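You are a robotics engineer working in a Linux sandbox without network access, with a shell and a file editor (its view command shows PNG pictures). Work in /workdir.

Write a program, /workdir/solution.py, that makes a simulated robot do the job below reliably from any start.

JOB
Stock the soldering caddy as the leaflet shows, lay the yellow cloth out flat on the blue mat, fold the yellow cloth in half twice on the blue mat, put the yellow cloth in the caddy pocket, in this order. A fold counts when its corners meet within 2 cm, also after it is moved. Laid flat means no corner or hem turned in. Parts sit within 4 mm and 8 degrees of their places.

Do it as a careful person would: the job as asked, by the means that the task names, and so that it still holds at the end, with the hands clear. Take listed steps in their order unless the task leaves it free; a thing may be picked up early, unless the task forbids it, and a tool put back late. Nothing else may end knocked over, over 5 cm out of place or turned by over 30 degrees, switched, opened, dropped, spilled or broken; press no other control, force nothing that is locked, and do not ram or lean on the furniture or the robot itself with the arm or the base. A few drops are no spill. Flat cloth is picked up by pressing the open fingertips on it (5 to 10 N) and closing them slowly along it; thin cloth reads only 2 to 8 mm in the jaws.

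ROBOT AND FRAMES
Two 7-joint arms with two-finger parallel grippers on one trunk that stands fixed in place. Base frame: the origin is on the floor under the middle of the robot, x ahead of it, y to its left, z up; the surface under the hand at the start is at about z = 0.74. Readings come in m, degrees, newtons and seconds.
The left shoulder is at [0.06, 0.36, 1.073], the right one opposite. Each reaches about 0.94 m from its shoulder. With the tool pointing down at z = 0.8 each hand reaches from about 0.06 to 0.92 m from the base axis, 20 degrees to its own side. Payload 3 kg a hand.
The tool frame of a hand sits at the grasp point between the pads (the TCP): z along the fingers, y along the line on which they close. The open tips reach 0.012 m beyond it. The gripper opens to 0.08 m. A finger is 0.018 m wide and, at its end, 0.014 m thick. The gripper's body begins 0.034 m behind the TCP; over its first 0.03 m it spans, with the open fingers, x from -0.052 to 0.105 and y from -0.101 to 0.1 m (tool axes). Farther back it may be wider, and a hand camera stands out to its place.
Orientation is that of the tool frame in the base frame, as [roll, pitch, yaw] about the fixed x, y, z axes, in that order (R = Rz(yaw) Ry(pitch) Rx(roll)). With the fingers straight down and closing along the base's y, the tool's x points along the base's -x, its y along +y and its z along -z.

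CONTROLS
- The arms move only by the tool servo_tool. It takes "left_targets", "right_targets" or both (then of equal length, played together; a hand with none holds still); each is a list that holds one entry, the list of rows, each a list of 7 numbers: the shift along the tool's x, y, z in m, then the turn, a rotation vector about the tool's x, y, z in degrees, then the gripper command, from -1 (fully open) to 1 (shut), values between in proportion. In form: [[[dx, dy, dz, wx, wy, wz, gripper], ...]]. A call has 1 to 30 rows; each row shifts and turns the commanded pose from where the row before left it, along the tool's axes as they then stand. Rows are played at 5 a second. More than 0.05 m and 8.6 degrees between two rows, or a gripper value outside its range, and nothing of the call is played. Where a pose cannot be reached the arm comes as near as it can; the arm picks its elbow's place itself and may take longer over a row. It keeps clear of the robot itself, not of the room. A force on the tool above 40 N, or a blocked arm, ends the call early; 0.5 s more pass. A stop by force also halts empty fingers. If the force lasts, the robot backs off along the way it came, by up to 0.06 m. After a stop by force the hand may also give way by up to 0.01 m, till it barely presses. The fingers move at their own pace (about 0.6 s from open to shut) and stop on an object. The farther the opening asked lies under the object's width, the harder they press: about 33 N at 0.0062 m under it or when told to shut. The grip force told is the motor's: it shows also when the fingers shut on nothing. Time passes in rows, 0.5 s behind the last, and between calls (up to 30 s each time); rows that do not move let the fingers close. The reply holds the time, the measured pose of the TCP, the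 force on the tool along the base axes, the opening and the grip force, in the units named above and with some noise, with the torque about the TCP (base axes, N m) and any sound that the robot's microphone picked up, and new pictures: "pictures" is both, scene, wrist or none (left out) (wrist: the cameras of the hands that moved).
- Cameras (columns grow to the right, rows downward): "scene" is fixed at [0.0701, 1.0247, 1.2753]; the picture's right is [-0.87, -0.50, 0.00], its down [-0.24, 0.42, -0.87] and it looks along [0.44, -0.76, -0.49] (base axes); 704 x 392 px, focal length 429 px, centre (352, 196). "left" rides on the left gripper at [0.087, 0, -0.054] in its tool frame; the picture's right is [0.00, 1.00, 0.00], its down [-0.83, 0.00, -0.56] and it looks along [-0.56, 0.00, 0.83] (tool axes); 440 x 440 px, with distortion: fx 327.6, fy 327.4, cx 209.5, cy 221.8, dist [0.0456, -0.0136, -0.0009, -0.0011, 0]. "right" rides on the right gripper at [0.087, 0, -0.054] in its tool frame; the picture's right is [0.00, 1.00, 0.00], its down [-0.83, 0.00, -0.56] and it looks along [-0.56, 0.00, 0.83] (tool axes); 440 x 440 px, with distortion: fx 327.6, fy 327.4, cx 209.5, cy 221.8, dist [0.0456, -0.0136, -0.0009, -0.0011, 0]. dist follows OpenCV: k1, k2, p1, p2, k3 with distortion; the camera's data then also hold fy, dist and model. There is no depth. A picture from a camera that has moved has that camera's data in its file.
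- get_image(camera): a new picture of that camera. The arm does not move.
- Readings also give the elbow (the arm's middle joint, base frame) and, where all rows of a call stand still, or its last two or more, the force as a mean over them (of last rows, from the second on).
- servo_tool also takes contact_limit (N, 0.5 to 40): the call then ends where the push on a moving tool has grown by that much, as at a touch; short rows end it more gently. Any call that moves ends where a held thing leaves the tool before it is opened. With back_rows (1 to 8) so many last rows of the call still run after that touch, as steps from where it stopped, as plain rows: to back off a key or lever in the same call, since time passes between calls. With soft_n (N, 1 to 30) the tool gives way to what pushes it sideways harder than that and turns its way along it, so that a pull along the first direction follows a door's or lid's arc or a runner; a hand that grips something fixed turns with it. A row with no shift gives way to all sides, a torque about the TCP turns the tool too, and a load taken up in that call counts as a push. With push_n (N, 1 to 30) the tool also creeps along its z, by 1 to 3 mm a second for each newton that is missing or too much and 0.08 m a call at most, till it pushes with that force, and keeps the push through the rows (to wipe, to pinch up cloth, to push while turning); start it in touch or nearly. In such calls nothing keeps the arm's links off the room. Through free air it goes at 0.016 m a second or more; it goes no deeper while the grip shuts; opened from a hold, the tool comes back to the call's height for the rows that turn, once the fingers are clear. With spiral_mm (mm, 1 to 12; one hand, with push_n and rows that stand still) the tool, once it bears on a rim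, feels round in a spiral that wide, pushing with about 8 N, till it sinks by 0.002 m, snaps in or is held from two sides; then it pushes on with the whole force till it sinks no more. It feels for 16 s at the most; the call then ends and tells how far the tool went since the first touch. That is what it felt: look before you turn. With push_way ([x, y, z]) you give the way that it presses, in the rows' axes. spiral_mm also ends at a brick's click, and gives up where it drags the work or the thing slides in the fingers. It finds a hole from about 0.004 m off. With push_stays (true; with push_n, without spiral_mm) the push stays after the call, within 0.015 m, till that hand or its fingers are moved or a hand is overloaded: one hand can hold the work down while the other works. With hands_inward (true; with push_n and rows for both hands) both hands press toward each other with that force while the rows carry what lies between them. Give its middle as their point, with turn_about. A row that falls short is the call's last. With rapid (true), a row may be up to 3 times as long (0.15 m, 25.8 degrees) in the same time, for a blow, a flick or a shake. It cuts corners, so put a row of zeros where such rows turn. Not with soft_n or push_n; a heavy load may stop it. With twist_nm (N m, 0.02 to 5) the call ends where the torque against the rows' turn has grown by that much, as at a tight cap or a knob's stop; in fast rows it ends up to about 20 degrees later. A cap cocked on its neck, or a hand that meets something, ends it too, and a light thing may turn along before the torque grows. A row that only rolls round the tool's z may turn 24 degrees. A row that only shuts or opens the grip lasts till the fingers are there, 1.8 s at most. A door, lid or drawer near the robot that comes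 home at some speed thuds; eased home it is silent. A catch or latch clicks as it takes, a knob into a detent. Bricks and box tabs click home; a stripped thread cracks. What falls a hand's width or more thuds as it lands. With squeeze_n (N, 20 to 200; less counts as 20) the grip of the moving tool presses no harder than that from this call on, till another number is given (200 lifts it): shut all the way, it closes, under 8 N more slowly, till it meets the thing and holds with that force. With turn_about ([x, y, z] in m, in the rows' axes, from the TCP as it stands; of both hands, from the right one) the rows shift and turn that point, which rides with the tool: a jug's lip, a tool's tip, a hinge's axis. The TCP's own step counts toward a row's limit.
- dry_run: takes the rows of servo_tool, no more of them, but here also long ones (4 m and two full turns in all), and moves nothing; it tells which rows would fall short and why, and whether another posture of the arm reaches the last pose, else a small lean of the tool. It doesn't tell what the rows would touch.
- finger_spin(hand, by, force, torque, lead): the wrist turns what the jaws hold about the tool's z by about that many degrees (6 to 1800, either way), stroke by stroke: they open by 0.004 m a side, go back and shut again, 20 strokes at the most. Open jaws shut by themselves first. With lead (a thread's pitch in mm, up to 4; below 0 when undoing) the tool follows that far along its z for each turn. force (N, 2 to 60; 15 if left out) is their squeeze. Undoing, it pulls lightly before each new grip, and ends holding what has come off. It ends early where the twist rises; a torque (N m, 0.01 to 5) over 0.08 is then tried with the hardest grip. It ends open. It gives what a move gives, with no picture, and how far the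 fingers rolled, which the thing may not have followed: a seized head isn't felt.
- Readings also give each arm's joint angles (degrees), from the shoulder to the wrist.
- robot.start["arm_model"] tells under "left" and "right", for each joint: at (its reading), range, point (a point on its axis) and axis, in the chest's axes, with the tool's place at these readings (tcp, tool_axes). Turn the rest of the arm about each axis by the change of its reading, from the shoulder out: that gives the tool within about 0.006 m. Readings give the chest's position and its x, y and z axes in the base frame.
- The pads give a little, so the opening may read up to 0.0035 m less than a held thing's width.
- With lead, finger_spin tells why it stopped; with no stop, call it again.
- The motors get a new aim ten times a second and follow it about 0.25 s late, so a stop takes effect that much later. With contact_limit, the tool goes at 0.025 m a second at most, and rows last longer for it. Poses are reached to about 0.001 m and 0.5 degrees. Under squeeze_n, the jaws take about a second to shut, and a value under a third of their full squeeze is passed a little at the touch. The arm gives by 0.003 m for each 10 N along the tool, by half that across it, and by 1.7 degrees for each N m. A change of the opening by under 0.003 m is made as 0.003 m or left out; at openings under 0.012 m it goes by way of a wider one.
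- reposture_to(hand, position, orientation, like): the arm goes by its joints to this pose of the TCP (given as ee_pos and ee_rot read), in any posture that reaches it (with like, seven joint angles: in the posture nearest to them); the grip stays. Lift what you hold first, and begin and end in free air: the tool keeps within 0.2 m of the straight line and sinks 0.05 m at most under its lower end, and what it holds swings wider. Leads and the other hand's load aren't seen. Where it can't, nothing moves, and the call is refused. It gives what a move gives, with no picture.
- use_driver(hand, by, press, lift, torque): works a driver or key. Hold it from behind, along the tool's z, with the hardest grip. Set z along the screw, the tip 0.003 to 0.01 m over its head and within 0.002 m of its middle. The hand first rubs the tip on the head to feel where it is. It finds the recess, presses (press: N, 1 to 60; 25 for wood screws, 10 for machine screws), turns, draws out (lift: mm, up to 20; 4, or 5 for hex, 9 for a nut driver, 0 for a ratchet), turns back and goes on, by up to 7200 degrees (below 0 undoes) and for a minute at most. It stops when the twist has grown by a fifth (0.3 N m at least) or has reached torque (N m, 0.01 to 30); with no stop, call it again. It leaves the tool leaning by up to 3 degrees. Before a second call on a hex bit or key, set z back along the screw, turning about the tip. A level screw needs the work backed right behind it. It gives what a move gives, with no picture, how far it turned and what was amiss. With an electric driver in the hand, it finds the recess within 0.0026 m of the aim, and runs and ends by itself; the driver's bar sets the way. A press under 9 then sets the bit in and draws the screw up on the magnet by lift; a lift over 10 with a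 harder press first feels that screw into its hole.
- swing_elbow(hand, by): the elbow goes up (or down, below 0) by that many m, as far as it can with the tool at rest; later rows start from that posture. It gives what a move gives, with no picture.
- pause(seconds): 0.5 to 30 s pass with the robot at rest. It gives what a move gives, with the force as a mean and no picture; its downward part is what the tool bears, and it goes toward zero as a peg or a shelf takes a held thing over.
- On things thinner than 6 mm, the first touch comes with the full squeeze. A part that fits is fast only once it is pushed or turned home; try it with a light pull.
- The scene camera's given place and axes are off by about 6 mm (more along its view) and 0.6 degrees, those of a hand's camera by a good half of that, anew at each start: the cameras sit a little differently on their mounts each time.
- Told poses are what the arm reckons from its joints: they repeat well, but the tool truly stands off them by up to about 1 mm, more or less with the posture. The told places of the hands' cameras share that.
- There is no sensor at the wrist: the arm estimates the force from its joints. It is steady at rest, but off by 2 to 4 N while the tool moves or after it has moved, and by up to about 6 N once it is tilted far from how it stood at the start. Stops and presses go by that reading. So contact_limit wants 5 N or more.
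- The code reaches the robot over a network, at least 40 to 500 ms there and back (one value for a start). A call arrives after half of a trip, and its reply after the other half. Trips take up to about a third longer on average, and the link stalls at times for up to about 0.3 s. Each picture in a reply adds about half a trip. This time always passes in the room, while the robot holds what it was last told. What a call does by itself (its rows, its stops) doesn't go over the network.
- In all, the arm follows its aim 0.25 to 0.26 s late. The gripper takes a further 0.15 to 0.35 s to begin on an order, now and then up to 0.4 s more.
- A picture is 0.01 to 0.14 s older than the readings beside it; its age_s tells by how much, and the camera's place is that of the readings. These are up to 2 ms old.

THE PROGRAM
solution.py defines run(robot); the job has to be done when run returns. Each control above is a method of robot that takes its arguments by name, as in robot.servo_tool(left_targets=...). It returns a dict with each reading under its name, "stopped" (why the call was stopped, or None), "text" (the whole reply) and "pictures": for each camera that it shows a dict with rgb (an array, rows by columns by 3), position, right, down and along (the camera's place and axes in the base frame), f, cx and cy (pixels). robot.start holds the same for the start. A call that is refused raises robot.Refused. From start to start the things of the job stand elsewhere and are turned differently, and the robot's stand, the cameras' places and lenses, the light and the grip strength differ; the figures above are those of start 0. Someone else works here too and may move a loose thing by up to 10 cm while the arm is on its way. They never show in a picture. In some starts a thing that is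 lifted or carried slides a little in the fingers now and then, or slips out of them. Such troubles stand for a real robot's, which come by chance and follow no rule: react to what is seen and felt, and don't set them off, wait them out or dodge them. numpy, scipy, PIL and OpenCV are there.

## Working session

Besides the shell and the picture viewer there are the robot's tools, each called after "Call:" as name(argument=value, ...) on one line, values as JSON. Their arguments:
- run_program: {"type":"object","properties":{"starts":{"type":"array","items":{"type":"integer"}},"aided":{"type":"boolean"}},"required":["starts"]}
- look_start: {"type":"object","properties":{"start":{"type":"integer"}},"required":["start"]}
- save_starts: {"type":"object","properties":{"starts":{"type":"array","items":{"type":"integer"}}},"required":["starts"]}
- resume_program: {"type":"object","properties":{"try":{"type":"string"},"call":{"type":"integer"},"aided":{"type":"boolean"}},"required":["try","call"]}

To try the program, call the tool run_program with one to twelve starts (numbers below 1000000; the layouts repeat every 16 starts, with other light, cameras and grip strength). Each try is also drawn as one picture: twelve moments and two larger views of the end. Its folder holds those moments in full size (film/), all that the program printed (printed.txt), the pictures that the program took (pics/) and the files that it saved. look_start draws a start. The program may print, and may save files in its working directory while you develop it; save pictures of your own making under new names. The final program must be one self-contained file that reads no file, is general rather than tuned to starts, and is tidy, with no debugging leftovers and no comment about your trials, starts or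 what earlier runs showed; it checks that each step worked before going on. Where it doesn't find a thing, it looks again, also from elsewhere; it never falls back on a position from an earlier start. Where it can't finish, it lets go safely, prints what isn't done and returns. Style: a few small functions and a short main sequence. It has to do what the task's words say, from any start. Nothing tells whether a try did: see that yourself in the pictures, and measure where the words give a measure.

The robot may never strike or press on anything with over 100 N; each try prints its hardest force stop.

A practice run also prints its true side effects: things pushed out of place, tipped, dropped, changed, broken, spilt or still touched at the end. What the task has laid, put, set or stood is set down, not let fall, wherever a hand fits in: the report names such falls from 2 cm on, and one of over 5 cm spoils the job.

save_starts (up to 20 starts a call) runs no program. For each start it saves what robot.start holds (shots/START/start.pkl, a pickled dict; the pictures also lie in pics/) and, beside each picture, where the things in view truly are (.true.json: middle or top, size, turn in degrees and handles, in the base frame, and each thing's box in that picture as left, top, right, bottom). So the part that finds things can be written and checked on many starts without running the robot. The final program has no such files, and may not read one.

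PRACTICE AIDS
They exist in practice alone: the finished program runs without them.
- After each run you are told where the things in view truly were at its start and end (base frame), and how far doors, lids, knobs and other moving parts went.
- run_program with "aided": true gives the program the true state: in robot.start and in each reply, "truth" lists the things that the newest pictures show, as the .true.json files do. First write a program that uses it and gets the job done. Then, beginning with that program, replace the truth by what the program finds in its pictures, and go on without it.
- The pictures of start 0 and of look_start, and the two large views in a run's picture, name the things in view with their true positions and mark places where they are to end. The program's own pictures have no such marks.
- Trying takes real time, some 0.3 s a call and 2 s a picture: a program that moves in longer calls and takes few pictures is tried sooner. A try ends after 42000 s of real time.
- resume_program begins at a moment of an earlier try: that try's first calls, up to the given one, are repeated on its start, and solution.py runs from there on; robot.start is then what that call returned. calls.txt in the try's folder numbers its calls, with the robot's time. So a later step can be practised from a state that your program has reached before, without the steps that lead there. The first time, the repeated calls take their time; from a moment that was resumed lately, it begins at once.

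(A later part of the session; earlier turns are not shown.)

Call:
run_program(starts=[736,737,739,741,742,743,744,746,747,749,750,751], aided=true)

```text
start 736: the program ran to its end; ended at 3246 s after 1408 calls; force stops 0; side effects: none; picture: runs/048_start736/film.png
truly, at the start (base frame, m): cleaner bottle middle [0.698, 0.386, 0.796], turned -94.0 degrees; flux bottle middle [0.765, 0.28, 0.78], turned 41.0 degrees; solder paste jar middle [0.619, 0.386, 0.772], turned -90.0 degrees; solder tube middle [0.535, 0.329, 0.789], turned -87.0 degrees; tip tinner pot middle [0.555, 0.386, 0.767], turned -90.0 degrees; solder mask bottle middle [0.407, 0.283, 0.752], turned 90.0 degrees; swab box middle [0.486, 0.417, 0.788], turned 84.0 degrees; braid box middle [0.491, 0.32, 0.776], turned -90.0 degrees; yellow cloth middle [0.544, -0.3, 0.756], its own corners [[0.636, -0.247, 0.742], [0.601, -0.327, 0.741], [0.504, -0.332, 0.741], [0.467, -0.223, 0.741]], 32% lying open; blue mat top [0.795, 0.095, 0.74], turned 90.0 degrees; caddy pocket top [0.585, 0.041, 0.754], turned -90.0 degrees; soldering caddy middle [0.585, 0.104, 0.761], turned -90.0 degrees; caddy board middle [0.585, 0.17, 0.75], turned -90.0 degrees; caddy leaflet middle [0.909, -0.014, 0.873], turned -92.0 degrees
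truly, at the end (base frame, m): cleaner bottle middle [0.664, 0.235, 0.8], turned -96.0 degrees; flux bottle middle [0.611, 0.174, 0.794], turned 42.0 degrees; solder paste jar middle [0.511, 0.175, 0.776], turned -105.0 degrees; solder tube middle [0.612, 0.237, 0.793], turned -72.0 degrees; swab box middle [0.664, 0.175, 0.792], turned 91.0 degrees; braid box middle [0.564, 0.174, 0.78], turned -90.0 degrees; yellow cloth middle [0.582, 0.04, 0.758], its own corners [[0.641, 0.121, 0.764], [0.648, 0.101, 0.755], [0.659, 0.105, 0.758], [0.655, 0.104, 0.759]], 27% lying open; blue mat top [0.795, 0.095, 0.74], turned 90.0 degrees; caddy pocket top [0.585, 0.041, 0.754], turned -90.0 degrees; soldering caddy middle [0.585, 0.104, 0.761], turned -90.0 degrees; caddy board middle [0.585, 0.17, 0.75], turned -90.0 degrees; caddy leaflet middle [0.909, -0.014, 0.873], turned -92.0 degrees
truly, parts that move: brown carton left bottom flap turns from 90 (shut) to 0 (open) degrees: 0 at the start, 0 to 0 on the way, 0 at the end; brown carton left wall turns from 90 (shut) to 0 (open) degrees: 2 at the start, 2 to 2 on the way, 2 at the end; brown carton left top flap turns from 90 (shut) to 0 (open) degrees: 0 at the start, 0 to 0 on the way, 0 at the end; brown carton front top flap turns from 90 (shut) to 0 (open) degrees: 0 at the start, 0 to 0 on the way, 0 at the end
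stock done 367.1
stow_cloth done 3246.1

start 737: the program ran to its end; ended at 3901 s after 1685 calls; force stops 5, the hardest at 84 N; side effects: none; picture: runs/048_start737/film.png
truly, at the start (base frame, m): cleaner bottle middle [0.62, 0.485, 0.796], turned 93.0 degrees; flux bottle middle [0.615, 0.404, 0.79], turned -68.0 degrees; solder paste jar middle [0.519, 0.408, 0.772], turned -145.0 degrees; solder tube middle [0.556, 0.461, 0.789], turned -54.0 degrees; tip tinner pot middle [0.533, 0.529, 0.765], turned -121.0 degrees; solder mask bottle middle [0.408, 0.534, 0.776], turned 127.0 degrees; swab box middle [0.638, 0.538, 0.778], turned 165.0 degrees; braid box middle [0.36, 0.431, 0.749], turned -52.0 degrees; yellow cloth middle [0.592, -0.141, 0.757], its own corners [[0.702, -0.122, 0.744], [0.647, -0.193, 0.741], [0.547, -0.156, 0.741], [0.551, -0.037, 0.741]], 28% lying open; blue mat top [0.745, 0.195, 0.74], turned 90.0 degrees; caddy pocket top [0.535, 0.141, 0.754], turned -90.0 degrees
truly, at the end (base frame, m): cleaner bottle middle [0.611, 0.336, 0.8], turned 94.0 degrees; flux bottle middle [0.562, 0.274, 0.794], turned -128.0 degrees; solder paste jar middle [0.461, 0.273, 0.776], turned 154.0 degrees; solder tube middle [0.56, 0.335, 0.793], turned -55.0 degrees; tip tinner pot middle [0.461, 0.335, 0.771], turned -103.0 degrees; solder mask bottle middle [0.511, 0.336, 0.79], turned 129.0 degrees; swab box middle [0.613, 0.275, 0.792], turned 90.0 degrees; braid box middle [0.513, 0.275, 0.78], turned 91.0 degrees; yellow cloth middle [0.542, 0.135, 0.759], its own corners [[0.609, 0.199, 0.755], [0.615, 0.19, 0.766], [0.618, 0.201, 0.762], [0.615, 0.198, 0.755]], 26% lying open; blue mat top [0.745, 0.195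, 0.74], turned 90.0 degrees; caddy pocket top [0.535, 0.141, 0.754], turned -90.0 degrees; soldering caddy middle [0.535, 0.204, 0.761], turned -90.0 degrees; caddy board middle [0.535, 0.27, 0.75], turned -90.0 degrees; caddy leaflet middle [0.88, 0.165, 0.873], turned -102.0 degrees
truly, parts that move: brown carton left wall turns from 90 (shut) to 0 (open) degrees: 2 at the start, 2 to 2 on the way, 2 at the end; brown carton left top flap turns from 90 (shut) to 0 (open) degrees: 0 at the start, 0 to 0 on the way, 0 at the end; brown carton back wall turns from 90 (shut) to 0 (open) degrees: 178 at the start, 178 to 178 on the way, 178 at the end; brown carton left bottom flap turns from 90 (shut) to 0 (open) degrees: 0 at the start, 0 to 0 on the way, 0 at the end; brown carton front top flap turns from 90 (shut) to 0 (open) degrees: 0 at the start, 0 to 0 on the way, 0 at the end
stock done 478.5
stow_cloth done 3901.0

start 739: the program ran to its end; ended at 1052 s after 499 calls; force stops 0; side effects: none; picture: runs/048_start739/film.png
truly, at the start (base frame, m): cleaner bottle middle [0.581, 0.386, 0.796], turned -90.0 degrees; flux bottle middle [0.676, 0.287, 0.754], turned 89.0 degrees; solder paste jar middle [0.514, 0.46, 0.757], turned 4.0 degrees; solder tube middle [0.579, 0.439, 0.779], turned 136.0 degrees; tip tinner pot middle [0.454, 0.431, 0.764], turned -66.0 degrees; solder mask bottle middle [0.436, 0.347, 0.786], turned -58.0 degrees; swab box middle [0.502, 0.327, 0.788], turned 70.0 degrees; braid box middle [0.372, 0.38, 0.776], turned -116.0 degrees; yellow cloth middle [0.447, -0.254, 0.762], its own corners [[0.544, -0.235, 0.741], [0.485, -0.3, 0.741], [0.408, -0.291, 0.741], [0.458, -0.149, 0.76]], 22%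 lying open; blue mat top [0.695, 0.095, 0.74], turned 90.0 degrees; caddy pocket top [0.485, 0.041, 0.754], turned -90.0 degrees; soldering caddy middle [0.485, 0.104, 0.761], turned -90.0 degrees; caddy board middle [0.485, 0.17, 0.75], turned -90.0 degrees; caddy leaflet middle [0.793, -0.002, 0.873], turned -83.0 degrees
truly, at the end (base frame, m): cleaner bottle middle [0.562, 0.236, 0.8], turned -91.0 degrees; flux bottle middle [0.511, 0.173, 0.794], turned 11.0 degrees; solder paste jar middle [0.411, 0.174, 0.776], turned 146.0 degrees; solder tube middle [0.511, 0.235, 0.793], turned 136.0 degrees; tip tinner pot middle [0.411, 0.236, 0.771], turned -66.0 degrees; solder mask bottle middle [0.463, 0.237, 0.79], turned -59.0 degrees; swab box middle [0.563, 0.174, 0.792], turned 90.0 degrees; braid box middle [0.463, 0.174, 0.78], turned -90.0 degrees; yellow cloth middle [0.48, 0.037, 0.76], its own corners [[0.553, 0.111, 0.755], [0.539, 0.112, 0.755], [0.548, 0.078, 0.767], [0.555, 0.097, 0.768]], 26% lying open; blue mat top [0.695, 0.095, 0.74], turned 90.0 degrees; caddy pocket top [0.485, 0.041, 0.754], turned -90.0 degrees; soldering caddy middle [0.485, 0.104, 0.761], turned -90.0 degrees; caddy board middle [0.485, 0.17, 0.75], turned -90.0 degrees; caddy leaflet middle [0.793, -0.002, 0.873], turned -83.0 degrees
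truly, parts that move: brown carton left bottom flap turns from 90 (shut) to 0 (open) degrees: 0 at the start, 0 to 0 on the way, 0 at the end; brown carton left wall turns from 90 (shut) to 0 (open) degrees: 2 at the start, 2 to 2 on the way, 2 at the end; brown carton left top flap turns from 90 (shut) to 0 (open) degrees: 0 at the start, 0 to 0 on the way, 0 at the end; brown carton front top flap turns from 90 (shut) to 0 (open) degrees: 0 at the start, 0 to 0 on the way, 0 at the end
stock done 463.5
stow_cloth done 1051.2

start 741: the program ran to its end; ended at 1852 s after 823 calls; force stops 1, the hardest at 68 N; side effects: none; picture: runs/048_start741/film.png
truly, at the start (base frame, m): cleaner bottle middle [0.585, 0.415, 0.796], turned -73.0 degrees; flux bottle middle [0.634, 0.287, 0.78], turned 59.0 degrees; solder paste jar middle [0.483, 0.384, 0.772], turned -107.0 degrees; solder tube middle [0.386, 0.319, 0.789], turned -96.0 degrees; tip tinner pot middle [0.334, 0.278, 0.763], turned -179.0 degrees; solder mask bottle middle [0.54, 0.324, 0.786], turned -116.0 degrees; swab box middle [0.38, 0.496, 0.761], turned 19.0 degrees; braid box middle [0.356, 0.384, 0.776], turned -178.0 degrees; yellow cloth middle [0.423, -0.243, 0.759], its own corners [[0.526, -0.217, 0.741], [0.47, -0.289, 0.741], [0.378, -0.267, 0.741], [0.434, -0.158, 0.785]], 27% lying open; blue mat top [0.695, 0.095, 0.74], turned 90.0 degrees; caddy pocket top [0.485, 0.041, 0.754], turned -90.0 degrees; soldering caddy middle [0.485, 0.104, 0.761], turned -90.0 degrees; caddy board middle [0.485, 0.17, 0.75], turned -90.0 degrees; caddy leaflet middle [0.821, 0.151, 0.873], turned -99.0 degrees
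truly, at the end (base frame, m): cleaner bottle middle [0.563, 0.236, 0.8], turned -74.0 degrees; flux bottle middle [0.511, 0.174, 0.794], turned 59.0 degrees; solder paste jar middle [0.411, 0.175, 0.776], turned -77.0 degrees; solder tube middle [0.512, 0.236, 0.793], turned -96.0 degrees; tip tinner pot middle [0.41, 0.236, 0.771], turned -178.0 degrees; solder mask bottle middle [0.463, 0.236, 0.79], turned -71.0 degrees; swab box middle [0.562, 0.174, 0.792], turned -90.0 degrees; braid box middle [0.463, 0.175, 0.78], turned -90.0 degrees; yellow cloth middle [0.47, 0.029, 0.761], its own corners [[0.523, 0.103, 0.767], [0.52, 0.102, 0.764], [0.54, 0.107, 0.758], [0.546, 0.081, 0.755]], 26% lying open; blue mat top [0.695, 0.095, 0.74], turned 90.0 degrees; caddy pocket top [0.485, 0.041, 0.754], turned -90.0 degrees; soldering caddy middle [0.485, 0.104, 0.761], turned -90.0 degrees; caddy board middle [0.485, 0.17, 0.75], turned -90.0 degrees; caddy leaflet middle [0.821, 0.151, 0.873], turned -99.0 degrees
truly, parts that move: brown carton left bottom flap turns from 90 (shut) to 0 (open) degrees: 0 at the start, 0 to 0 on the way, 0 at the end; brown carton left wall turns from 90 (shut) to 0 (open) degrees: 2 at the start, 2 to 2 on the way, 2 at the end; brown carton left top flap turns from 90 (shut) to 0 (open) degrees: 0 at the start, 0 to 0 on the way, 0 at the end
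stock done 404.1
stow_cloth done 1852.2

start 742: the program ran to its end; ended at 2609 s after 957 calls; force stops 4, the hardest at 54 N; side effects: none; picture: runs/048_start742/film.png
truly, at the start (base frame, m): cleaner bottle middle [0.717, 0.423, 0.76], turned -42.0 degrees; flux bottle middle [0.688, 0.24, 0.78], turned 131.0 degrees; solder paste jar middle [0.372, 0.405, 0.757], turned -141.0 degrees; solder tube middle [0.61, 0.346, 0.789], turned 146.0 degrees; tip tinner pot middle [0.572, 0.274, 0.767], turned 154.0 degrees; solder mask bottle middle [0.484, 0.261, 0.786], turned -13.0 degrees; swab box middle [0.529, 0.35, 0.788], turned -70.0 degrees; braid box middle [0.476, 0.35, 0.776], turned -70.0 degrees; yellow cloth middle [0.498, -0.24, 0.76], its own corners [[0.6, -0.232, 0.742], [0.534, -0.287, 0.741], [0.444, -0.23, 0.741], [0.542, -0.165, 0.749]], 24% lying open; blue mat top [0.745, 0.045, 0.74], turned 90.0 degrees; caddy pocket top [0.535, -0.009, 0.754], turned -90.0 degrees; soldering caddy middle [0.535, 0.054, 0.761], turned -90.0 degrees; caddy board middle [0.535, 0.12, 0.75], turned -90.0 degrees; caddy leaflet middle [0.87, 0.01, 0.873], turned -92.0 degrees
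truly, at the end (base frame, m): cleaner bottle middle [0.602, 0.181, 0.8], turned -128.0 degrees; flux bottle middle [0.545, 0.122, 0.794], turned 128.0 degrees; solder paste jar middle [0.445, 0.129, 0.776], turned -16.0 degrees; solder tube middle [0.549, 0.184, 0.793], turned 159.0 degrees; tip tinner pot middle [0.45, 0.19, 0.771], turned 105.0 degrees; solder mask bottle middle [0.5, 0.188, 0.79], turned -15.0 degrees; swab box middle [0.597, 0.119, 0.792], turned -94.0 degrees; braid box middle [0.498, 0.125, 0.78], turned -93.0 degrees; yellow cloth middle [0.524, -0.31, 0.745], its own corners [[0.632, -0.185, 0.741], [0.376, -0.203, 0.748], [0.429, -0.455, 0.751], [0.65, -0.349, 0.751]], 68% lying open; blue mat top [0.745, 0.045, 0.74], turned 90.0 degrees; caddy pocket top [0.511, -0.009, 0.754], turned -94.0 degrees; logger box middle [0.475, -0.66, 0.76], turned -87.0 degrees; soldering caddy middle [0.515, 0.054, 0.761], turned -94.0 degrees; caddy board middle [0.519, 0.12, 0.75], turned -93.0 degrees; servo box middle [0.635, -0.66, 0.757], turned -87.0 degrees
truly, parts that move: brown carton left bottom flap turns from 90 (shut) to 0 (open) degrees: 0 at the start, 0 to 0 on the way, 0 at the end; brown carton left wall turns from 90 (shut) to 0 (open) degrees: 2 at the start, 2 to 2 on the way, 2 at the end; brown carton front bottom flap turns from 90 (shut) to 0 (open) degrees: 0 at the start, 0 to 0 on the way, 0 at the end; brown carton left top flap turns from 90 (shut) to 0 (open) degrees: 0 at the start, 0 to 0 on the way, 0 at the end
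stock done 442.4
UNFINISHED the cloth could not be laid flat

start 743: the program ran to its end; ended at 1814 s after 722 calls; force stops 0; side effects: none; picture: runs/048_start743/film.png
truly, at the start (base frame, m): cleaner bottle middle [0.609, 0.383, 0.796], turned 0.0 degrees; flux bottle middle [0.635, 0.264, 0.78], turned -74.0 degrees; solder paste jar middle [0.462, 0.419, 0.772], turned -36.0 degrees; solder tube middle [0.504, 0.303, 0.789], turned 1.0 degrees; tip tinner pot middle [0.452, 0.328, 0.767], turned -155.0 degrees; solder mask bottle middle [0.296, 0.262, 0.752], turned 92.0 degrees; swab box middle [0.401, 0.405, 0.788], turned 99.0 degrees; braid box middle [0.37, 0.355, 0.776], turned -12.0 degrees; yellow cloth middle [0.539, -0.231, 0.759], its own corners [[0.642, -0.227, 0.755], [0.581, -0.289, 0.741], [0.487, -0.235, 0.741], [0.551, -0.141, 0.741]], 25% lying open; blue mat top [0.695, 0.095, 0.74], turned 90.0 degrees; caddy pocket top [0.485, 0.041, 0.754], turned -90.0 degrees; caddy leaflet middle [0.812, 0.01, 0.873], turned -83.0 degrees; soldering caddy middle [0.485, 0.104, 0.761], turned -90.0 degrees; caddy board middle [0.485, 0.17, 0.75], turned -90.0 degrees
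truly, at the end (base frame, m): cleaner bottle middle [0.563, 0.236, 0.8], turned 0.0 degrees; flux bottle middle [0.512, 0.174, 0.794], turned -74.0 degrees; solder paste jar middle [0.411, 0.175, 0.776], turned -6.0 degrees; solder tube middle [0.511, 0.237, 0.793], turned 1.0 degrees; tip tinner pot middle [0.412, 0.236, 0.771], turned -155.0 degrees; solder mask bottle middle [0.463, 0.237, 0.79], turned 66.0 degrees; swab box middle [0.563, 0.174, 0.792], turned 90.0 degrees; braid box middle [0.463, 0.175, 0.78], turned 90.0 degrees; yellow cloth middle [0.48, 0.032, 0.759], its own corners [[0.546, 0.094, 0.755], [0.559, 0.086, 0.762], [0.557, 0.095, 0.772], [0.544, 0.096, 0.77]], 26% lying open; blue mat top [0.695, 0.095, 0.74], turned 90.0 degrees; caddy pocket top [0.485, 0.041, 0.754], turned -90.0 degrees; soldering caddy middle [0.485, 0.104, 0.761], turned -90.0 degrees; caddy board middle [0.485, 0.17, 0.75], turned -90.0 degrees; caddy leaflet middle [0.812, 0.01, 0.873], turned -83.0 degrees
truly, parts that move: brown carton left wall turns from 90 (shut) to 0 (open) degrees: 2 at the start, 2 to 2 on the way, 2 at the end; brown carton left top flap turns from 90 (shut) to 0 (open) degrees: 0 at the start, 0 to 0 on the way, 0 at the end; brown carton left bottom flap turns from 90 (shut) to 0 (open) degrees: 0 at the start, 0 to 0 on the way, 0 at the end
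stock done 343.1
stow_cloth done 1813.6

start 744: the program ran to its end; ended at 871 s after 422 calls; force stops 0; side effects: none; picture: runs/048_start744/film.png
truly, at the start (base frame, m): cleaner bottle middle [0.539, 0.45, 0.796], turned 8.0 degrees; flux bottle middle [0.589, 0.323, 0.78], turned 11.0 degrees; solder paste jar middle [0.375, 0.45, 0.772], turned 70.0 degrees; solder tube middle [0.449, 0.485, 0.779], turned -25.0 degrees; tip tinner pot middle [0.49, 0.373, 0.767], turned -20.0 degrees; solder mask bottle middle [0.256, 0.371, 0.752], turned -89.0 degrees; swab box middle [0.391, 0.367, 0.788], turned 5.0 degrees; braid box middle [0.262, 0.426, 0.749], turned 95.0 degrees; yellow cloth middle [0.496, -0.202, 0.757], its own corners [[0.587, -0.156, 0.749], [0.549, -0.227, 0.741], [0.441, -0.249, 0.741], [0.394, -0.144, 0.741]], 25% lying open; blue mat top [0.645, 0.145, 0.74], turned 90.0 degrees; caddy pocket top [0.435, 0.091, 0.754], turned -90.0 degrees; soldering caddy middle [0.435, 0.154, 0.761], turned -90.0 degrees; caddy board middle [0.435, 0.22, 0.75], turned -90.0 degrees; caddy leaflet middle [0.751, 0.06, 0.873], turned -98.0 degrees
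truly, at the end (base frame, m): cleaner bottle middle [0.513, 0.286, 0.8], turned 4.0 degrees; flux bottle middle [0.461, 0.224, 0.794], turned 16.0 degrees; solder paste jar middle [0.362, 0.225, 0.776], turned 100.0 degrees; solder tube middle [0.461, 0.287, 0.793], turned 22.0 degrees; tip tinner pot middle [0.363, 0.287, 0.771], turned 13.0 degrees; solder mask bottle middle [0.414, 0.287, 0.79], turned -18.0 degrees; swab box middle [0.514, 0.225, 0.792], turned 90.0 degrees; braid box middle [0.412, 0.225, 0.78], turned 90.0 degrees; yellow cloth middle [0.435, 0.085, 0.758], its own corners [[0.502, 0.153, 0.761], [0.497, 0.155, 0.755], [0.514, 0.151, 0.755], [0.517, 0.143, 0.757]], 27% lying open; blue mat top [0.645, 0.145, 0.74], turned 90.0 degrees; caddy pocket top [0.435, 0.091, 0.754], turned -90.0 degrees; soldering caddy middle [0.435, 0.154, 0.761], turned -90.0 degrees; caddy board middle [0.435, 0.22, 0.75], turned -90.0 degrees; caddy leaflet middle [0.778, 0.052, 0.873], turned -91.0 degrees
truly, parts that move: brown carton left wall turns from 90 (shut) to 0 (open) degrees: 2 at the start, 2 to 2 on the way, 2 at the end; brown carton left bottom flap turns from 90 (shut) to 0 (open) degrees: 0 at the start, 0 to 0 on the way, 0 at the end; brown carton back bottom flap turns from 90 (shut) to 0 (open) degrees: 0 at the start, 0 to 0 on the way, 0 at the end; brown carton left top flap turns from 90 (shut) to 0 (open) degrees: 0 at the start, 0 to 0 on the way, 0 at the end; brown carton front top flap turns from 90 (shut) to 0 (open) degrees: 0 at the start, 0 to 0 on the way, 0 at the end
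stock done 469.7
stow_cloth done 870.4

start 746: the program ran to its end; ended at 1341 s after 620 calls; force stops 0; side effects: none; picture: runs/048_start746/film.png
truly, at the start (base frame, m): cleaner bottle middle [0.579, 0.349, 0.796], turned -91.0 degrees; flux bottle middle [0.681, 0.302, 0.754], turned -89.0 degrees; solder paste jar middle [0.512, 0.286, 0.772], turned -163.0 degrees; solder tube middle [0.527, 0.421, 0.75], turned 0.0 degrees; tip tinner pot middle [0.332, 0.237, 0.763], turned 77.0 degrees; solder mask bottle middle [0.303, 0.314, 0.752], turned -90.0 degrees; swab box middle [0.42, 0.268, 0.788], turned -129.0 degrees; braid box middle [0.471, 0.389, 0.766], turned -160.0 degrees; yellow cloth middle [0.463, -0.244, 0.758], its own corners [[0.574, -0.269, 0.743], [0.504, -0.306, 0.741], [0.412, -0.228, 0.741], [0.5, -0.182, 0.761]], 28% lying open; blue mat top [0.695, 0.045, 0.74], turned 90.0 degrees; caddy pocket top [0.485, -0.009, 0.754], turned -90.0 degrees; soldering caddy middle [0.485, 0.054, 0.761], turned -90.0 degrees; caddy board middle [0.485, 0.12, 0.75], turned -90.0 degrees; caddy leaflet middle [0.807, 0.129, 0.873], turned -93.0 degrees
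truly, at the end (base frame, m): cleaner bottle middle [0.564, 0.186, 0.8], turned -92.0 degrees; flux bottle middle [0.511, 0.123, 0.794], turned -109.0 degrees; solder paste jar middle [0.41, 0.124, 0.776], turned 138.0 degrees; solder tube middle [0.51, 0.187, 0.793], turned -41.0 degrees; tip tinner pot middle [0.41, 0.187, 0.771], turned 77.0 degrees; solder mask bottle middle [0.464, 0.186, 0.79], turned -53.0 degrees; swab box middle [0.563, 0.124, 0.792], turned -90.0 degrees; braid box middle [0.463, 0.124, 0.78], turned -90.0 degrees; yellow cloth middle [0.473, -0.016, 0.758], its own corners [[0.542, 0.052, 0.755], [0.542, 0.053, 0.759], [0.548, 0.043, 0.767], [0.542, 0.044, 0.771]], 27% lying open; blue mat top [0.695, 0.045, 0.74], turned 90.0 degrees; caddy pocket top [0.485, -0.009, 0.754], turned -90.0 degrees; soldering caddy middle [0.485, 0.054, 0.761], turned -90.0 degrees; caddy board middle [0.485, 0.12, 0.75], turned -90.0 degrees; caddy leaflet middle [0.807, 0.129, 0.873], turned -93.0 degrees
truly, parts that move: brown carton left bottom flap turns from 90 (shut) to 0 (open) degrees: 0 at the start, 0 to 0 on the way, 0 at the end; brown carton left wall turns from 90 (shut) to 0 (open) degrees: 2 at the start, 2 to 2 on the way, 2 at the end; brown carton left top flap turns from 90 (shut) to 0 (open) degrees: 0 at the start, 0 to 0 on the way, 0 at the end
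stock done 450.0
stow_cloth done 1340.2

start 747: the program ran to its end; ended at 1563 s after 710 calls; force stops 3, the hardest at 71 N; side effects: none; picture: runs/048_start747/film.png
truly, at the start (base frame, m): cleaner bottle middle [0.631, 0.436, 0.796], turned -90.0 degrees; flux bottle middle [0.69, 0.359, 0.78], turned -88.0 degrees; solder paste jar middle [0.58, 0.371, 0.772], turned -48.0 degrees; solder tube middle [0.55, 0.483, 0.779], turned 134.0 degrees; tip tinner pot middle [0.501, 0.413, 0.767], turned -70.0 degrees; solder mask bottle middle [0.351, 0.442, 0.752], turned -89.0 degrees; swab box middle [0.447, 0.486, 0.778], turned -11.0 degrees; braid box middle [0.38, 0.337, 0.772], turned 28.0 degrees; yellow cloth middle [0.539, -0.233, 0.762], its own corners [[0.631, -0.21, 0.741], [0.572, -0.283, 0.741], [0.487, -0.229, 0.743], [0.584, -0.168, 0.744]], 20% lying open; blue mat top [0.745, 0.145, 0.74], turned 90.0 degrees; caddy pocket top [0.535, 0.091, 0.754], turned -90.0 degrees; soldering caddy middle [0.535, 0.154, 0.761], turned -90.0 degrees; caddy board middle [0.535, 0.22, 0.75], turned -90.0 degrees; caddy leaflet middle [0.836, 0.225, 0.873], turned -91.0 degrees
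truly, at the end (base frame, m): cleaner bottle middle [0.613, 0.287, 0.8], turned -90.0 degrees; flux bottle middle [0.561, 0.224, 0.794], turned -81.0 degrees; solder paste jar middle [0.462, 0.224, 0.776], turned -108.0 degrees; solder tube middle [0.561, 0.286, 0.793], turned 120.0 degrees; tip tinner pot middle [0.461, 0.286, 0.771], turned -66.0 degrees; solder mask bottle middle [0.513, 0.286, 0.79], turned -14.0 degrees; swab box middle [0.613, 0.226, 0.792], turned -90.0 degrees; braid box middle [0.513, 0.224, 0.78], turned 90.0 degrees; yellow cloth middle [0.531, 0.078, 0.76], its own corners [[0.605, 0.136, 0.767], [0.599, 0.141, 0.755], [0.608, 0.144, 0.757], [0.612, 0.138, 0.758]], 25% lying open; blue mat top [0.745, 0.145, 0.74], turned 90.0 degrees; caddy pocket top [0.536, 0.092, 0.754], turned -90.0 degrees; soldering caddy middle [0.535, 0.155, 0.761], turned -90.0 degrees; caddy board middle [0.535, 0.22, 0.75], turned -90.0 degrees; caddy leaflet middle [0.836, 0.225, 0.873], turned -91.0 degrees
truly, parts that move: brown carton left bottom flap turns from 90 (shut) to 0 (open) degrees: 0 at the start, 0 to 0 on the way, 0 at the end; brown carton back bottom flap turns from 90 (shut) to 0 (open) degrees: 0 at the start, 0 to 0 on the way, 0 at the end; brown carton left wall turns from 90 (shut) to 0 (open) degrees: 2 at the start, 2 to 2 on the way, 2 at the end; brown carton left top flap turns from 90 (shut) to 0 (open) degrees: 0 at the start, 0 to 0 on the way, 0 at the end
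stock done 458.0
stow_cloth done 1563.2

start 749: the program ran to its end; ended at 5204 s after 2256 calls; force stops 7, the hardest at 67 N; side effects: none; picture: runs/048_start749/film.png
truly, at the start (base frame, m): cleaner bottle middle [0.745, 0.404, 0.76], turned 88.0 degrees; flux bottle middle [0.685, 0.239, 0.78], turned 94.0 degrees; solder paste jar middle [0.537, 0.326, 0.772], turned -156.0 degrees; solder tube middle [0.42, 0.435, 0.779], turned 99.0 degrees; tip tinner pot middle [0.505, 0.386, 0.767], turned -90.0 degrees; solder mask bottle middle [0.614, 0.414, 0.786], turned 162.0 degrees; swab box middle [0.432, 0.38, 0.788], turned -47.0 degrees; braid box middle [0.441, 0.32, 0.776], turned -90.0 degrees; yellow cloth middle [0.567, -0.191, 0.759], its own corners [[0.673, -0.178, 0.741], [0.602, -0.247, 0.741], [0.518, -0.182, 0.741], [0.623, -0.124, 0.755]], 27% lying open; blue mat top [0.745, 0.095, 0.74], turned 90.0 degrees; caddy pocket top [0.535, 0.041, 0.754], turned -90.0 degrees; soldering caddy middle [0.535, 0.104, 0.761], turned -90.0 degrees; caddy board middle [0.535, 0.17, 0.75], turned -90.0 degrees; caddy leaflet middle [0.871, 0.167, 0.873], turned -91.0 degrees
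truly, at the end (base frame, m): cleaner bottle middle [0.613, 0.236, 0.8], turned 93.0 degrees; flux bottle middle [0.56, 0.175, 0.794], turned 34.0 degrees; solder paste jar middle [0.463, 0.174, 0.776], turned -125.0 degrees; solder tube middle [0.561, 0.237, 0.793], turned 70.0 degrees; tip tinner pot middle [0.463, 0.236, 0.778], turned -89.0 degrees; solder mask bottle middle [0.514, 0.236, 0.79], turned -168.0 degrees; swab box middle [0.613, 0.175, 0.792], turned -90.0 degrees; braid box middle [0.513, 0.174, 0.78], turned -89.0 degrees; yellow cloth middle [0.539, 0.039, 0.759], its own corners [[0.615, 0.102, 0.774], [0.612, 0.098, 0.774], [0.605, 0.106, 0.755], [0.612, 0.103, 0.759]], 26% lying open; caddy pocket top [0.536, 0.041, 0.754], turned -90.0 degrees; soldering caddy middle [0.536, 0.104, 0.761], turned -90.0 degrees; caddy board middle [0.535, 0.17, 0.75], turned -90.0 degrees; caddy leaflet middle [0.871, 0.167, 0.873], turned -91.0 degrees
truly, parts that move: brown carton left bottom flap turns from 90 (shut) to 0 (open) degrees: 0 at the start, 0 to 0 on the way, 0 at the end; brown carton left wall turns from 90 (shut) to 0 (open) degrees: 2 at the start, 2 to 2 on the way, 2 at the end; brown carton front bottom flap turns from 90 (shut) to 0 (open) degrees: 0 at the start, 0 to 0 on the way, 0 at the end; brown carton left top flap turns from 90 (shut) to 0 (open) degrees: 0 at the start, 0 to 0 on the way, 0 at the end
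stock done 560.6
stow_cloth done 5203.5

start 750: the program ran to its end; ended at 891 s after 422 calls; force stops 2, the hardest at 52 N; side effects: none; picture: runs/048_start750/film.png
truly, at the start (base frame, m): cleaner bottle middle [0.376, 0.403, 0.796], turned -142.0 degrees; flux bottle middle [0.642, 0.275, 0.78], turned 120.0 degrees; solder paste jar middle [0.519, 0.438, 0.762], turned 63.0 degrees; solder tube middle [0.448, 0.368, 0.789], turned -150.0 degrees; tip tinner pot middle [0.452, 0.418, 0.767], turned 3.0 degrees; solder mask bottle middle [0.494, 0.3, 0.786], turned -26.0 degrees; swab box middle [0.516, 0.369, 0.788], turned -131.0 degrees; braid box middle [0.384, 0.342, 0.776], turned -2.0 degrees; yellow cloth middle [0.504, -0.246, 0.759], its own corners [[0.6, -0.208, 0.745], [0.559, -0.28, 0.741], [0.42, -0.276, 0.741], [0.468, -0.162, 0.753]], 25% lying open; blue mat top [0.695, 0.095, 0.74], turned 90.0 degrees; caddy pocket top [0.485, 0.041, 0.754], turned -90.0 degrees; caddy leaflet middle [0.809, 0.184, 0.873], turned -88.0 degrees; soldering caddy middle [0.485, 0.104, 0.761], turned -90.0 degrees; caddy board middle [0.485, 0.17, 0.75], turned -90.0 degrees
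truly, at the end (base frame, m): cleaner bottle middle [0.563, 0.236, 0.8], turned -143.0 degrees; flux bottle middle [0.511, 0.173, 0.794], turned 105.0 degrees; solder paste jar middle [0.411, 0.173, 0.776], turned 93.0 degrees; solder tube middle [0.51, 0.236, 0.793], turned -150.0 degrees; tip tinner pot middle [0.411, 0.236, 0.771], turned 2.0 degrees; solder mask bottle middle [0.462, 0.236, 0.79], turned -11.0 degrees; swab box middle [0.563, 0.175, 0.792], turned -90.0 degrees; braid box middle [0.464, 0.174, 0.78], turned 90.0 degrees; yellow cloth middle [0.481, 0.031, 0.76], its own corners [[0.544, 0.09, 0.764], [0.545, 0.09, 0.755], [0.558, 0.105, 0.755], [0.559, 0.098, 0.77]], 27% lying open; caddy pocket top [0.485, 0.041, 0.754], turned -90.0 degrees; soldering caddy middle [0.485, 0.104, 0.761], turned -90.0 degrees; caddy board middle [0.485, 0.17, 0.75], turned -90.0 degrees; caddy leaflet middle [0.809, 0.184, 0.873], turned -88.0 degrees
truly, parts that move: brown carton left bottom flap turns from 90 (shut) to 0 (open) degrees: 0 at the start, 0 to 0 on the way, 0 at the end; brown carton left wall turns from 90 (shut) to 0 (open) degrees: 2 at the start, 2 to 2 on the way, 2 at the end; brown carton left top flap turns from 90 (shut) to 0 (open) degrees: 0 at the start, 0 to 0 on the way, 0 at the end
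stock done 252.1
stow_cloth done 890.5

start 751: the program ran to its end; ended at 2662 s after 1119 calls; force stops 0; side effects: none; picture: runs/048_start751/film.png
truly, at the start (base frame, m): cleaner bottle middle [0.528, 0.49, 0.76], turned -178.0 degrees; flux bottle middle [0.613, 0.294, 0.78], turned -179.0 degrees; solder paste jar middle [0.462, 0.368, 0.772], turned -2.0 degrees; solder tube middle [0.469, 0.32, 0.789], turned -90.0 degrees; tip tinner pot middle [0.405, 0.386, 0.767], turned -90.0 degrees; solder mask bottle middle [0.252, 0.348, 0.752], turned 90.0 degrees; swab box middle [0.3, 0.476, 0.752], turned 47.0 degrees; braid box middle [0.341, 0.32, 0.776], turned -90.0 degrees; yellow cloth middle [0.385, -0.214, 0.756], its own corners [[0.502, -0.205, 0.743], [0.434, -0.26, 0.741], [0.289, -0.224, 0.741], [0.328, -0.104, 0.741]], 31% lying open; blue mat top [0.645, 0.095, 0.74], turned 90.0 degrees; caddy pocket top [0.435, 0.041, 0.754], turned -90.0 degrees; soldering caddy middle [0.435, 0.104, 0.761], turned -90.0 degrees; caddy board middle [0.435, 0.17, 0.75], turned -90.0 degrees; caddy leaflet middle [0.758, 0.181, 0.873], turned -86.0 degrees
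truly, at the end (base frame, m): cleaner bottle middle [0.511, 0.236, 0.8], turned -101.0 degrees; flux bottle middle [0.459, 0.174, 0.794], turned -178.0 degrees; solder paste jar middle [0.361, 0.172, 0.776], turned -17.0 degrees; solder tube middle [0.46, 0.236, 0.793], turned -90.0 degrees; tip tinner pot middle [0.359, 0.236, 0.771], turned -89.0 degrees; solder mask bottle middle [0.411, 0.236, 0.79], turned -161.0 degrees; swab box middle [0.512, 0.173, 0.792], turned 90.0 degrees; braid box middle [0.411, 0.173, 0.78], turned -90.0 degrees; yellow cloth middle [0.441, 0.036, 0.759], its own corners [[0.516, 0.104, 0.759], [0.512, 0.103, 0.757], [0.507, 0.103, 0.755], [0.515, 0.093, 0.774]], 26% lying open; caddy pocket top [0.435, 0.041, 0.754], turned -90.0 degrees; soldering caddy middle [0.435, 0.104, 0.761], turned -90.0 degrees; caddy board middle [0.435, 0.17, 0.75], turned -90.0 degrees; caddy leaflet middle [0.758, 0.181, 0.873], turned -86.0 degrees
truly, parts that move: brown carton left top flap turns from 90 (shut) to 0 (open) degrees: 0 at the start, 0 to 0 on the way, 0 at the end; brown carton left wall turns from 90 (shut) to 0 (open) degrees: 2 at the start, 2 to 2 on the way, 2 at the end; brown carton left bottom flap turns from 90 (shut) to 0 (open) degrees: 0 at the start, 0 to 0 on the way, 0 at the end
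stock done 454.6
stow_cloth done 2661.3
```

```bash
cd /workdir
cat lc.sh; ls runs/048_start736; for s in 736 737 739 741 742 743 744 746 747 749 750 751; do stat -c '%y %n' runs/048_start$s/printed.txt; done
```

```text
#!/bin/bash
# lc.sh RUN START.. : compact cloth log
R=$1; shift
for s in "$@"; do echo "== $s"; python3 - runs/${R}_start$s/log.txt <<'P'
import sys,re,numpy as np
out=''
T=open(sys.argv[1]).read()
for l in T[max(T.find('END stock'),0):].split('\n'):
    l=l.rstrip()
    if l.startswith(('state','close')):
        c=np.array(eval(l[6:l.index(' open')])); o=l.split('open ')[1].split()[0]
        if l.startswith('state'): out+='\n%s'%o
        elif float(o)>.6: out+=' >%s'%o
        if float(o)>.85: out+=' z%s s%d'%(''.join('%d,'%round((z-.74)*1000) for z in c[:,2])[:-1],1000*min(np.linalg.norm(c[i]-c[i-1]) for i in range(4)))
    elif l.startswith('  flat?'):
        a=re.findall(r'-?[0-9.]+(?:e-?\d+)?',l[7:]); a=list(map(float,a))
        if a[0]>.84: out+=' [a%.2f %d,%d m%d d%d]'%(a[0],a[1]*1000,a[2]*1000,max(a[3:7])*1000,a[7]*1000)
    elif l.startswith('  plan'): out+=' P%.1f'%float(l.split()[1])
    elif l.startswith('  sweep'): out+=' SW'+l.split()[1][0]+('top' if 'True' in l else '')
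    elif l.startswith('  LOOP'): a=l.split(); out+=' b%s%s'%(a[1][3:].ljust(2,'0'),'h' if float(a[3]) else '')
    elif l.startswith('  KEPT'): out+='' if out.endswith('kept') else ' kept'
    elif l.startswith('pinched'): out+=' w'+'/'.join('%.1f'%(float(x)*1000) for x in re.findall(r' w ([0-9.]+)',l))
    elif l.startswith('tightened'): a=l.split(); out+=' T%s-%s'%(a[1][2:],a[3][2:])
    elif 'laid flipped' in l: out+=' F' if 'True' in l else ' N'
    elif 'PINCH FAILED' in l: out+=' FAILED'
    elif l.startswith('  STOP'): out+=' !left' if 'left the tool' in l else '' if 'changed by as much' in l else ' !force'
    elif l.startswith('  ENDED'): out+=' ended'
    elif l.startswith('  REGRIP'): out+=' regrip'
    elif l.startswith('  fetch'): out+=' FETCH'
    elif l.startswith('  hem lacks'): out+=' lacks%d'%(1000*float(l.split()[2]))
    elif l.startswith('  SHORT'): out+=' short'
    elif l.startswith('  wipe'): out+='~' if float(l.split()[-1])>0 else '~x'
    elif 'ridge margins' in l: out+=' rm%d'%(1000*min(eval(l[l.index('['):])))
    elif l.startswith('AIM'): out+='\n   '+l.replace('.0,',',').replace('.0]',']').replace(', ',',')[:70]
    elif l.startswith(('ONCE','TWICE','POCKET','stack gaps')): out+=' '+re.sub(r' xy .*\]\] ',' ',l).replace(', ',',').split(' top')[0]
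    elif 'folded?' in l: out+=l.replace('.0,',',').replace('.0]',']').replace(', ',',')[1:]
print(out[1:])
P
done
calls.txt
film
film.png
keep001.pkl
keep002.pkl
keep003.pkl
keep004.pkl
keep005.pkl
keep006.pkl
keep007.pkl
keep008.pkl
keep009.pkl
keep010.pkl
keep011.pkl
keep012.pkl
keep013.pkl
keep014.pkl
keep015.pkl
keep016.pkl
keep017.pkl
keep018.pkl
keep019.pkl
keep020.pkl
keep021.pkl
keep022.pkl
keep023.pkl
keep024.pkl
keep025.pkl
keep026.pkl
keep027.pkl
keep028.pkl
keep029.pkl
keep030.pkl
keep031.pkl
keep032.pkl
keep033.pkl
keep034.pkl
keep035.pkl
keep036.pkl
keep037.pkl
keep038.pkl
keep039.pkl
keep040.pkl
keep041.pkl
keep042.pkl
keep043.pkl
keep044.pkl
keep045.pkl
log.txt
pics
printed.txt
solution.py
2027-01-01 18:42:34.733470797 +0000 runs/048_start736/printed.txt
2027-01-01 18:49:10.033487470 +0000 runs/048_start737/printed.txt
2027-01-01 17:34:37.829298840 +0000 runs/048_start739/printed.txt
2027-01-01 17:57:01.665355521 +0000 runs/048_start741/printed.txt
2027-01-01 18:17:53.313829689 +0000 runs/048_start742/printed.txt
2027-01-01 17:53:24.273346352 +0000 runs/048_start743/printed.txt
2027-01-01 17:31:25.957290747 +0000 runs/048_start744/printed.txt
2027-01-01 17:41:08.421315315 +0000 runs/048_start746/printed.txt
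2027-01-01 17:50:46.381339692 +0000 runs/048_start747/printed.txt
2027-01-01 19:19:06.405563238 +0000 runs/048_start749/printed.txt
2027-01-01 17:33:30.249295990 +0000 runs/048_start750/printed.txt
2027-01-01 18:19:21.245412022 +0000 runs/048_start751/printed.txt
```

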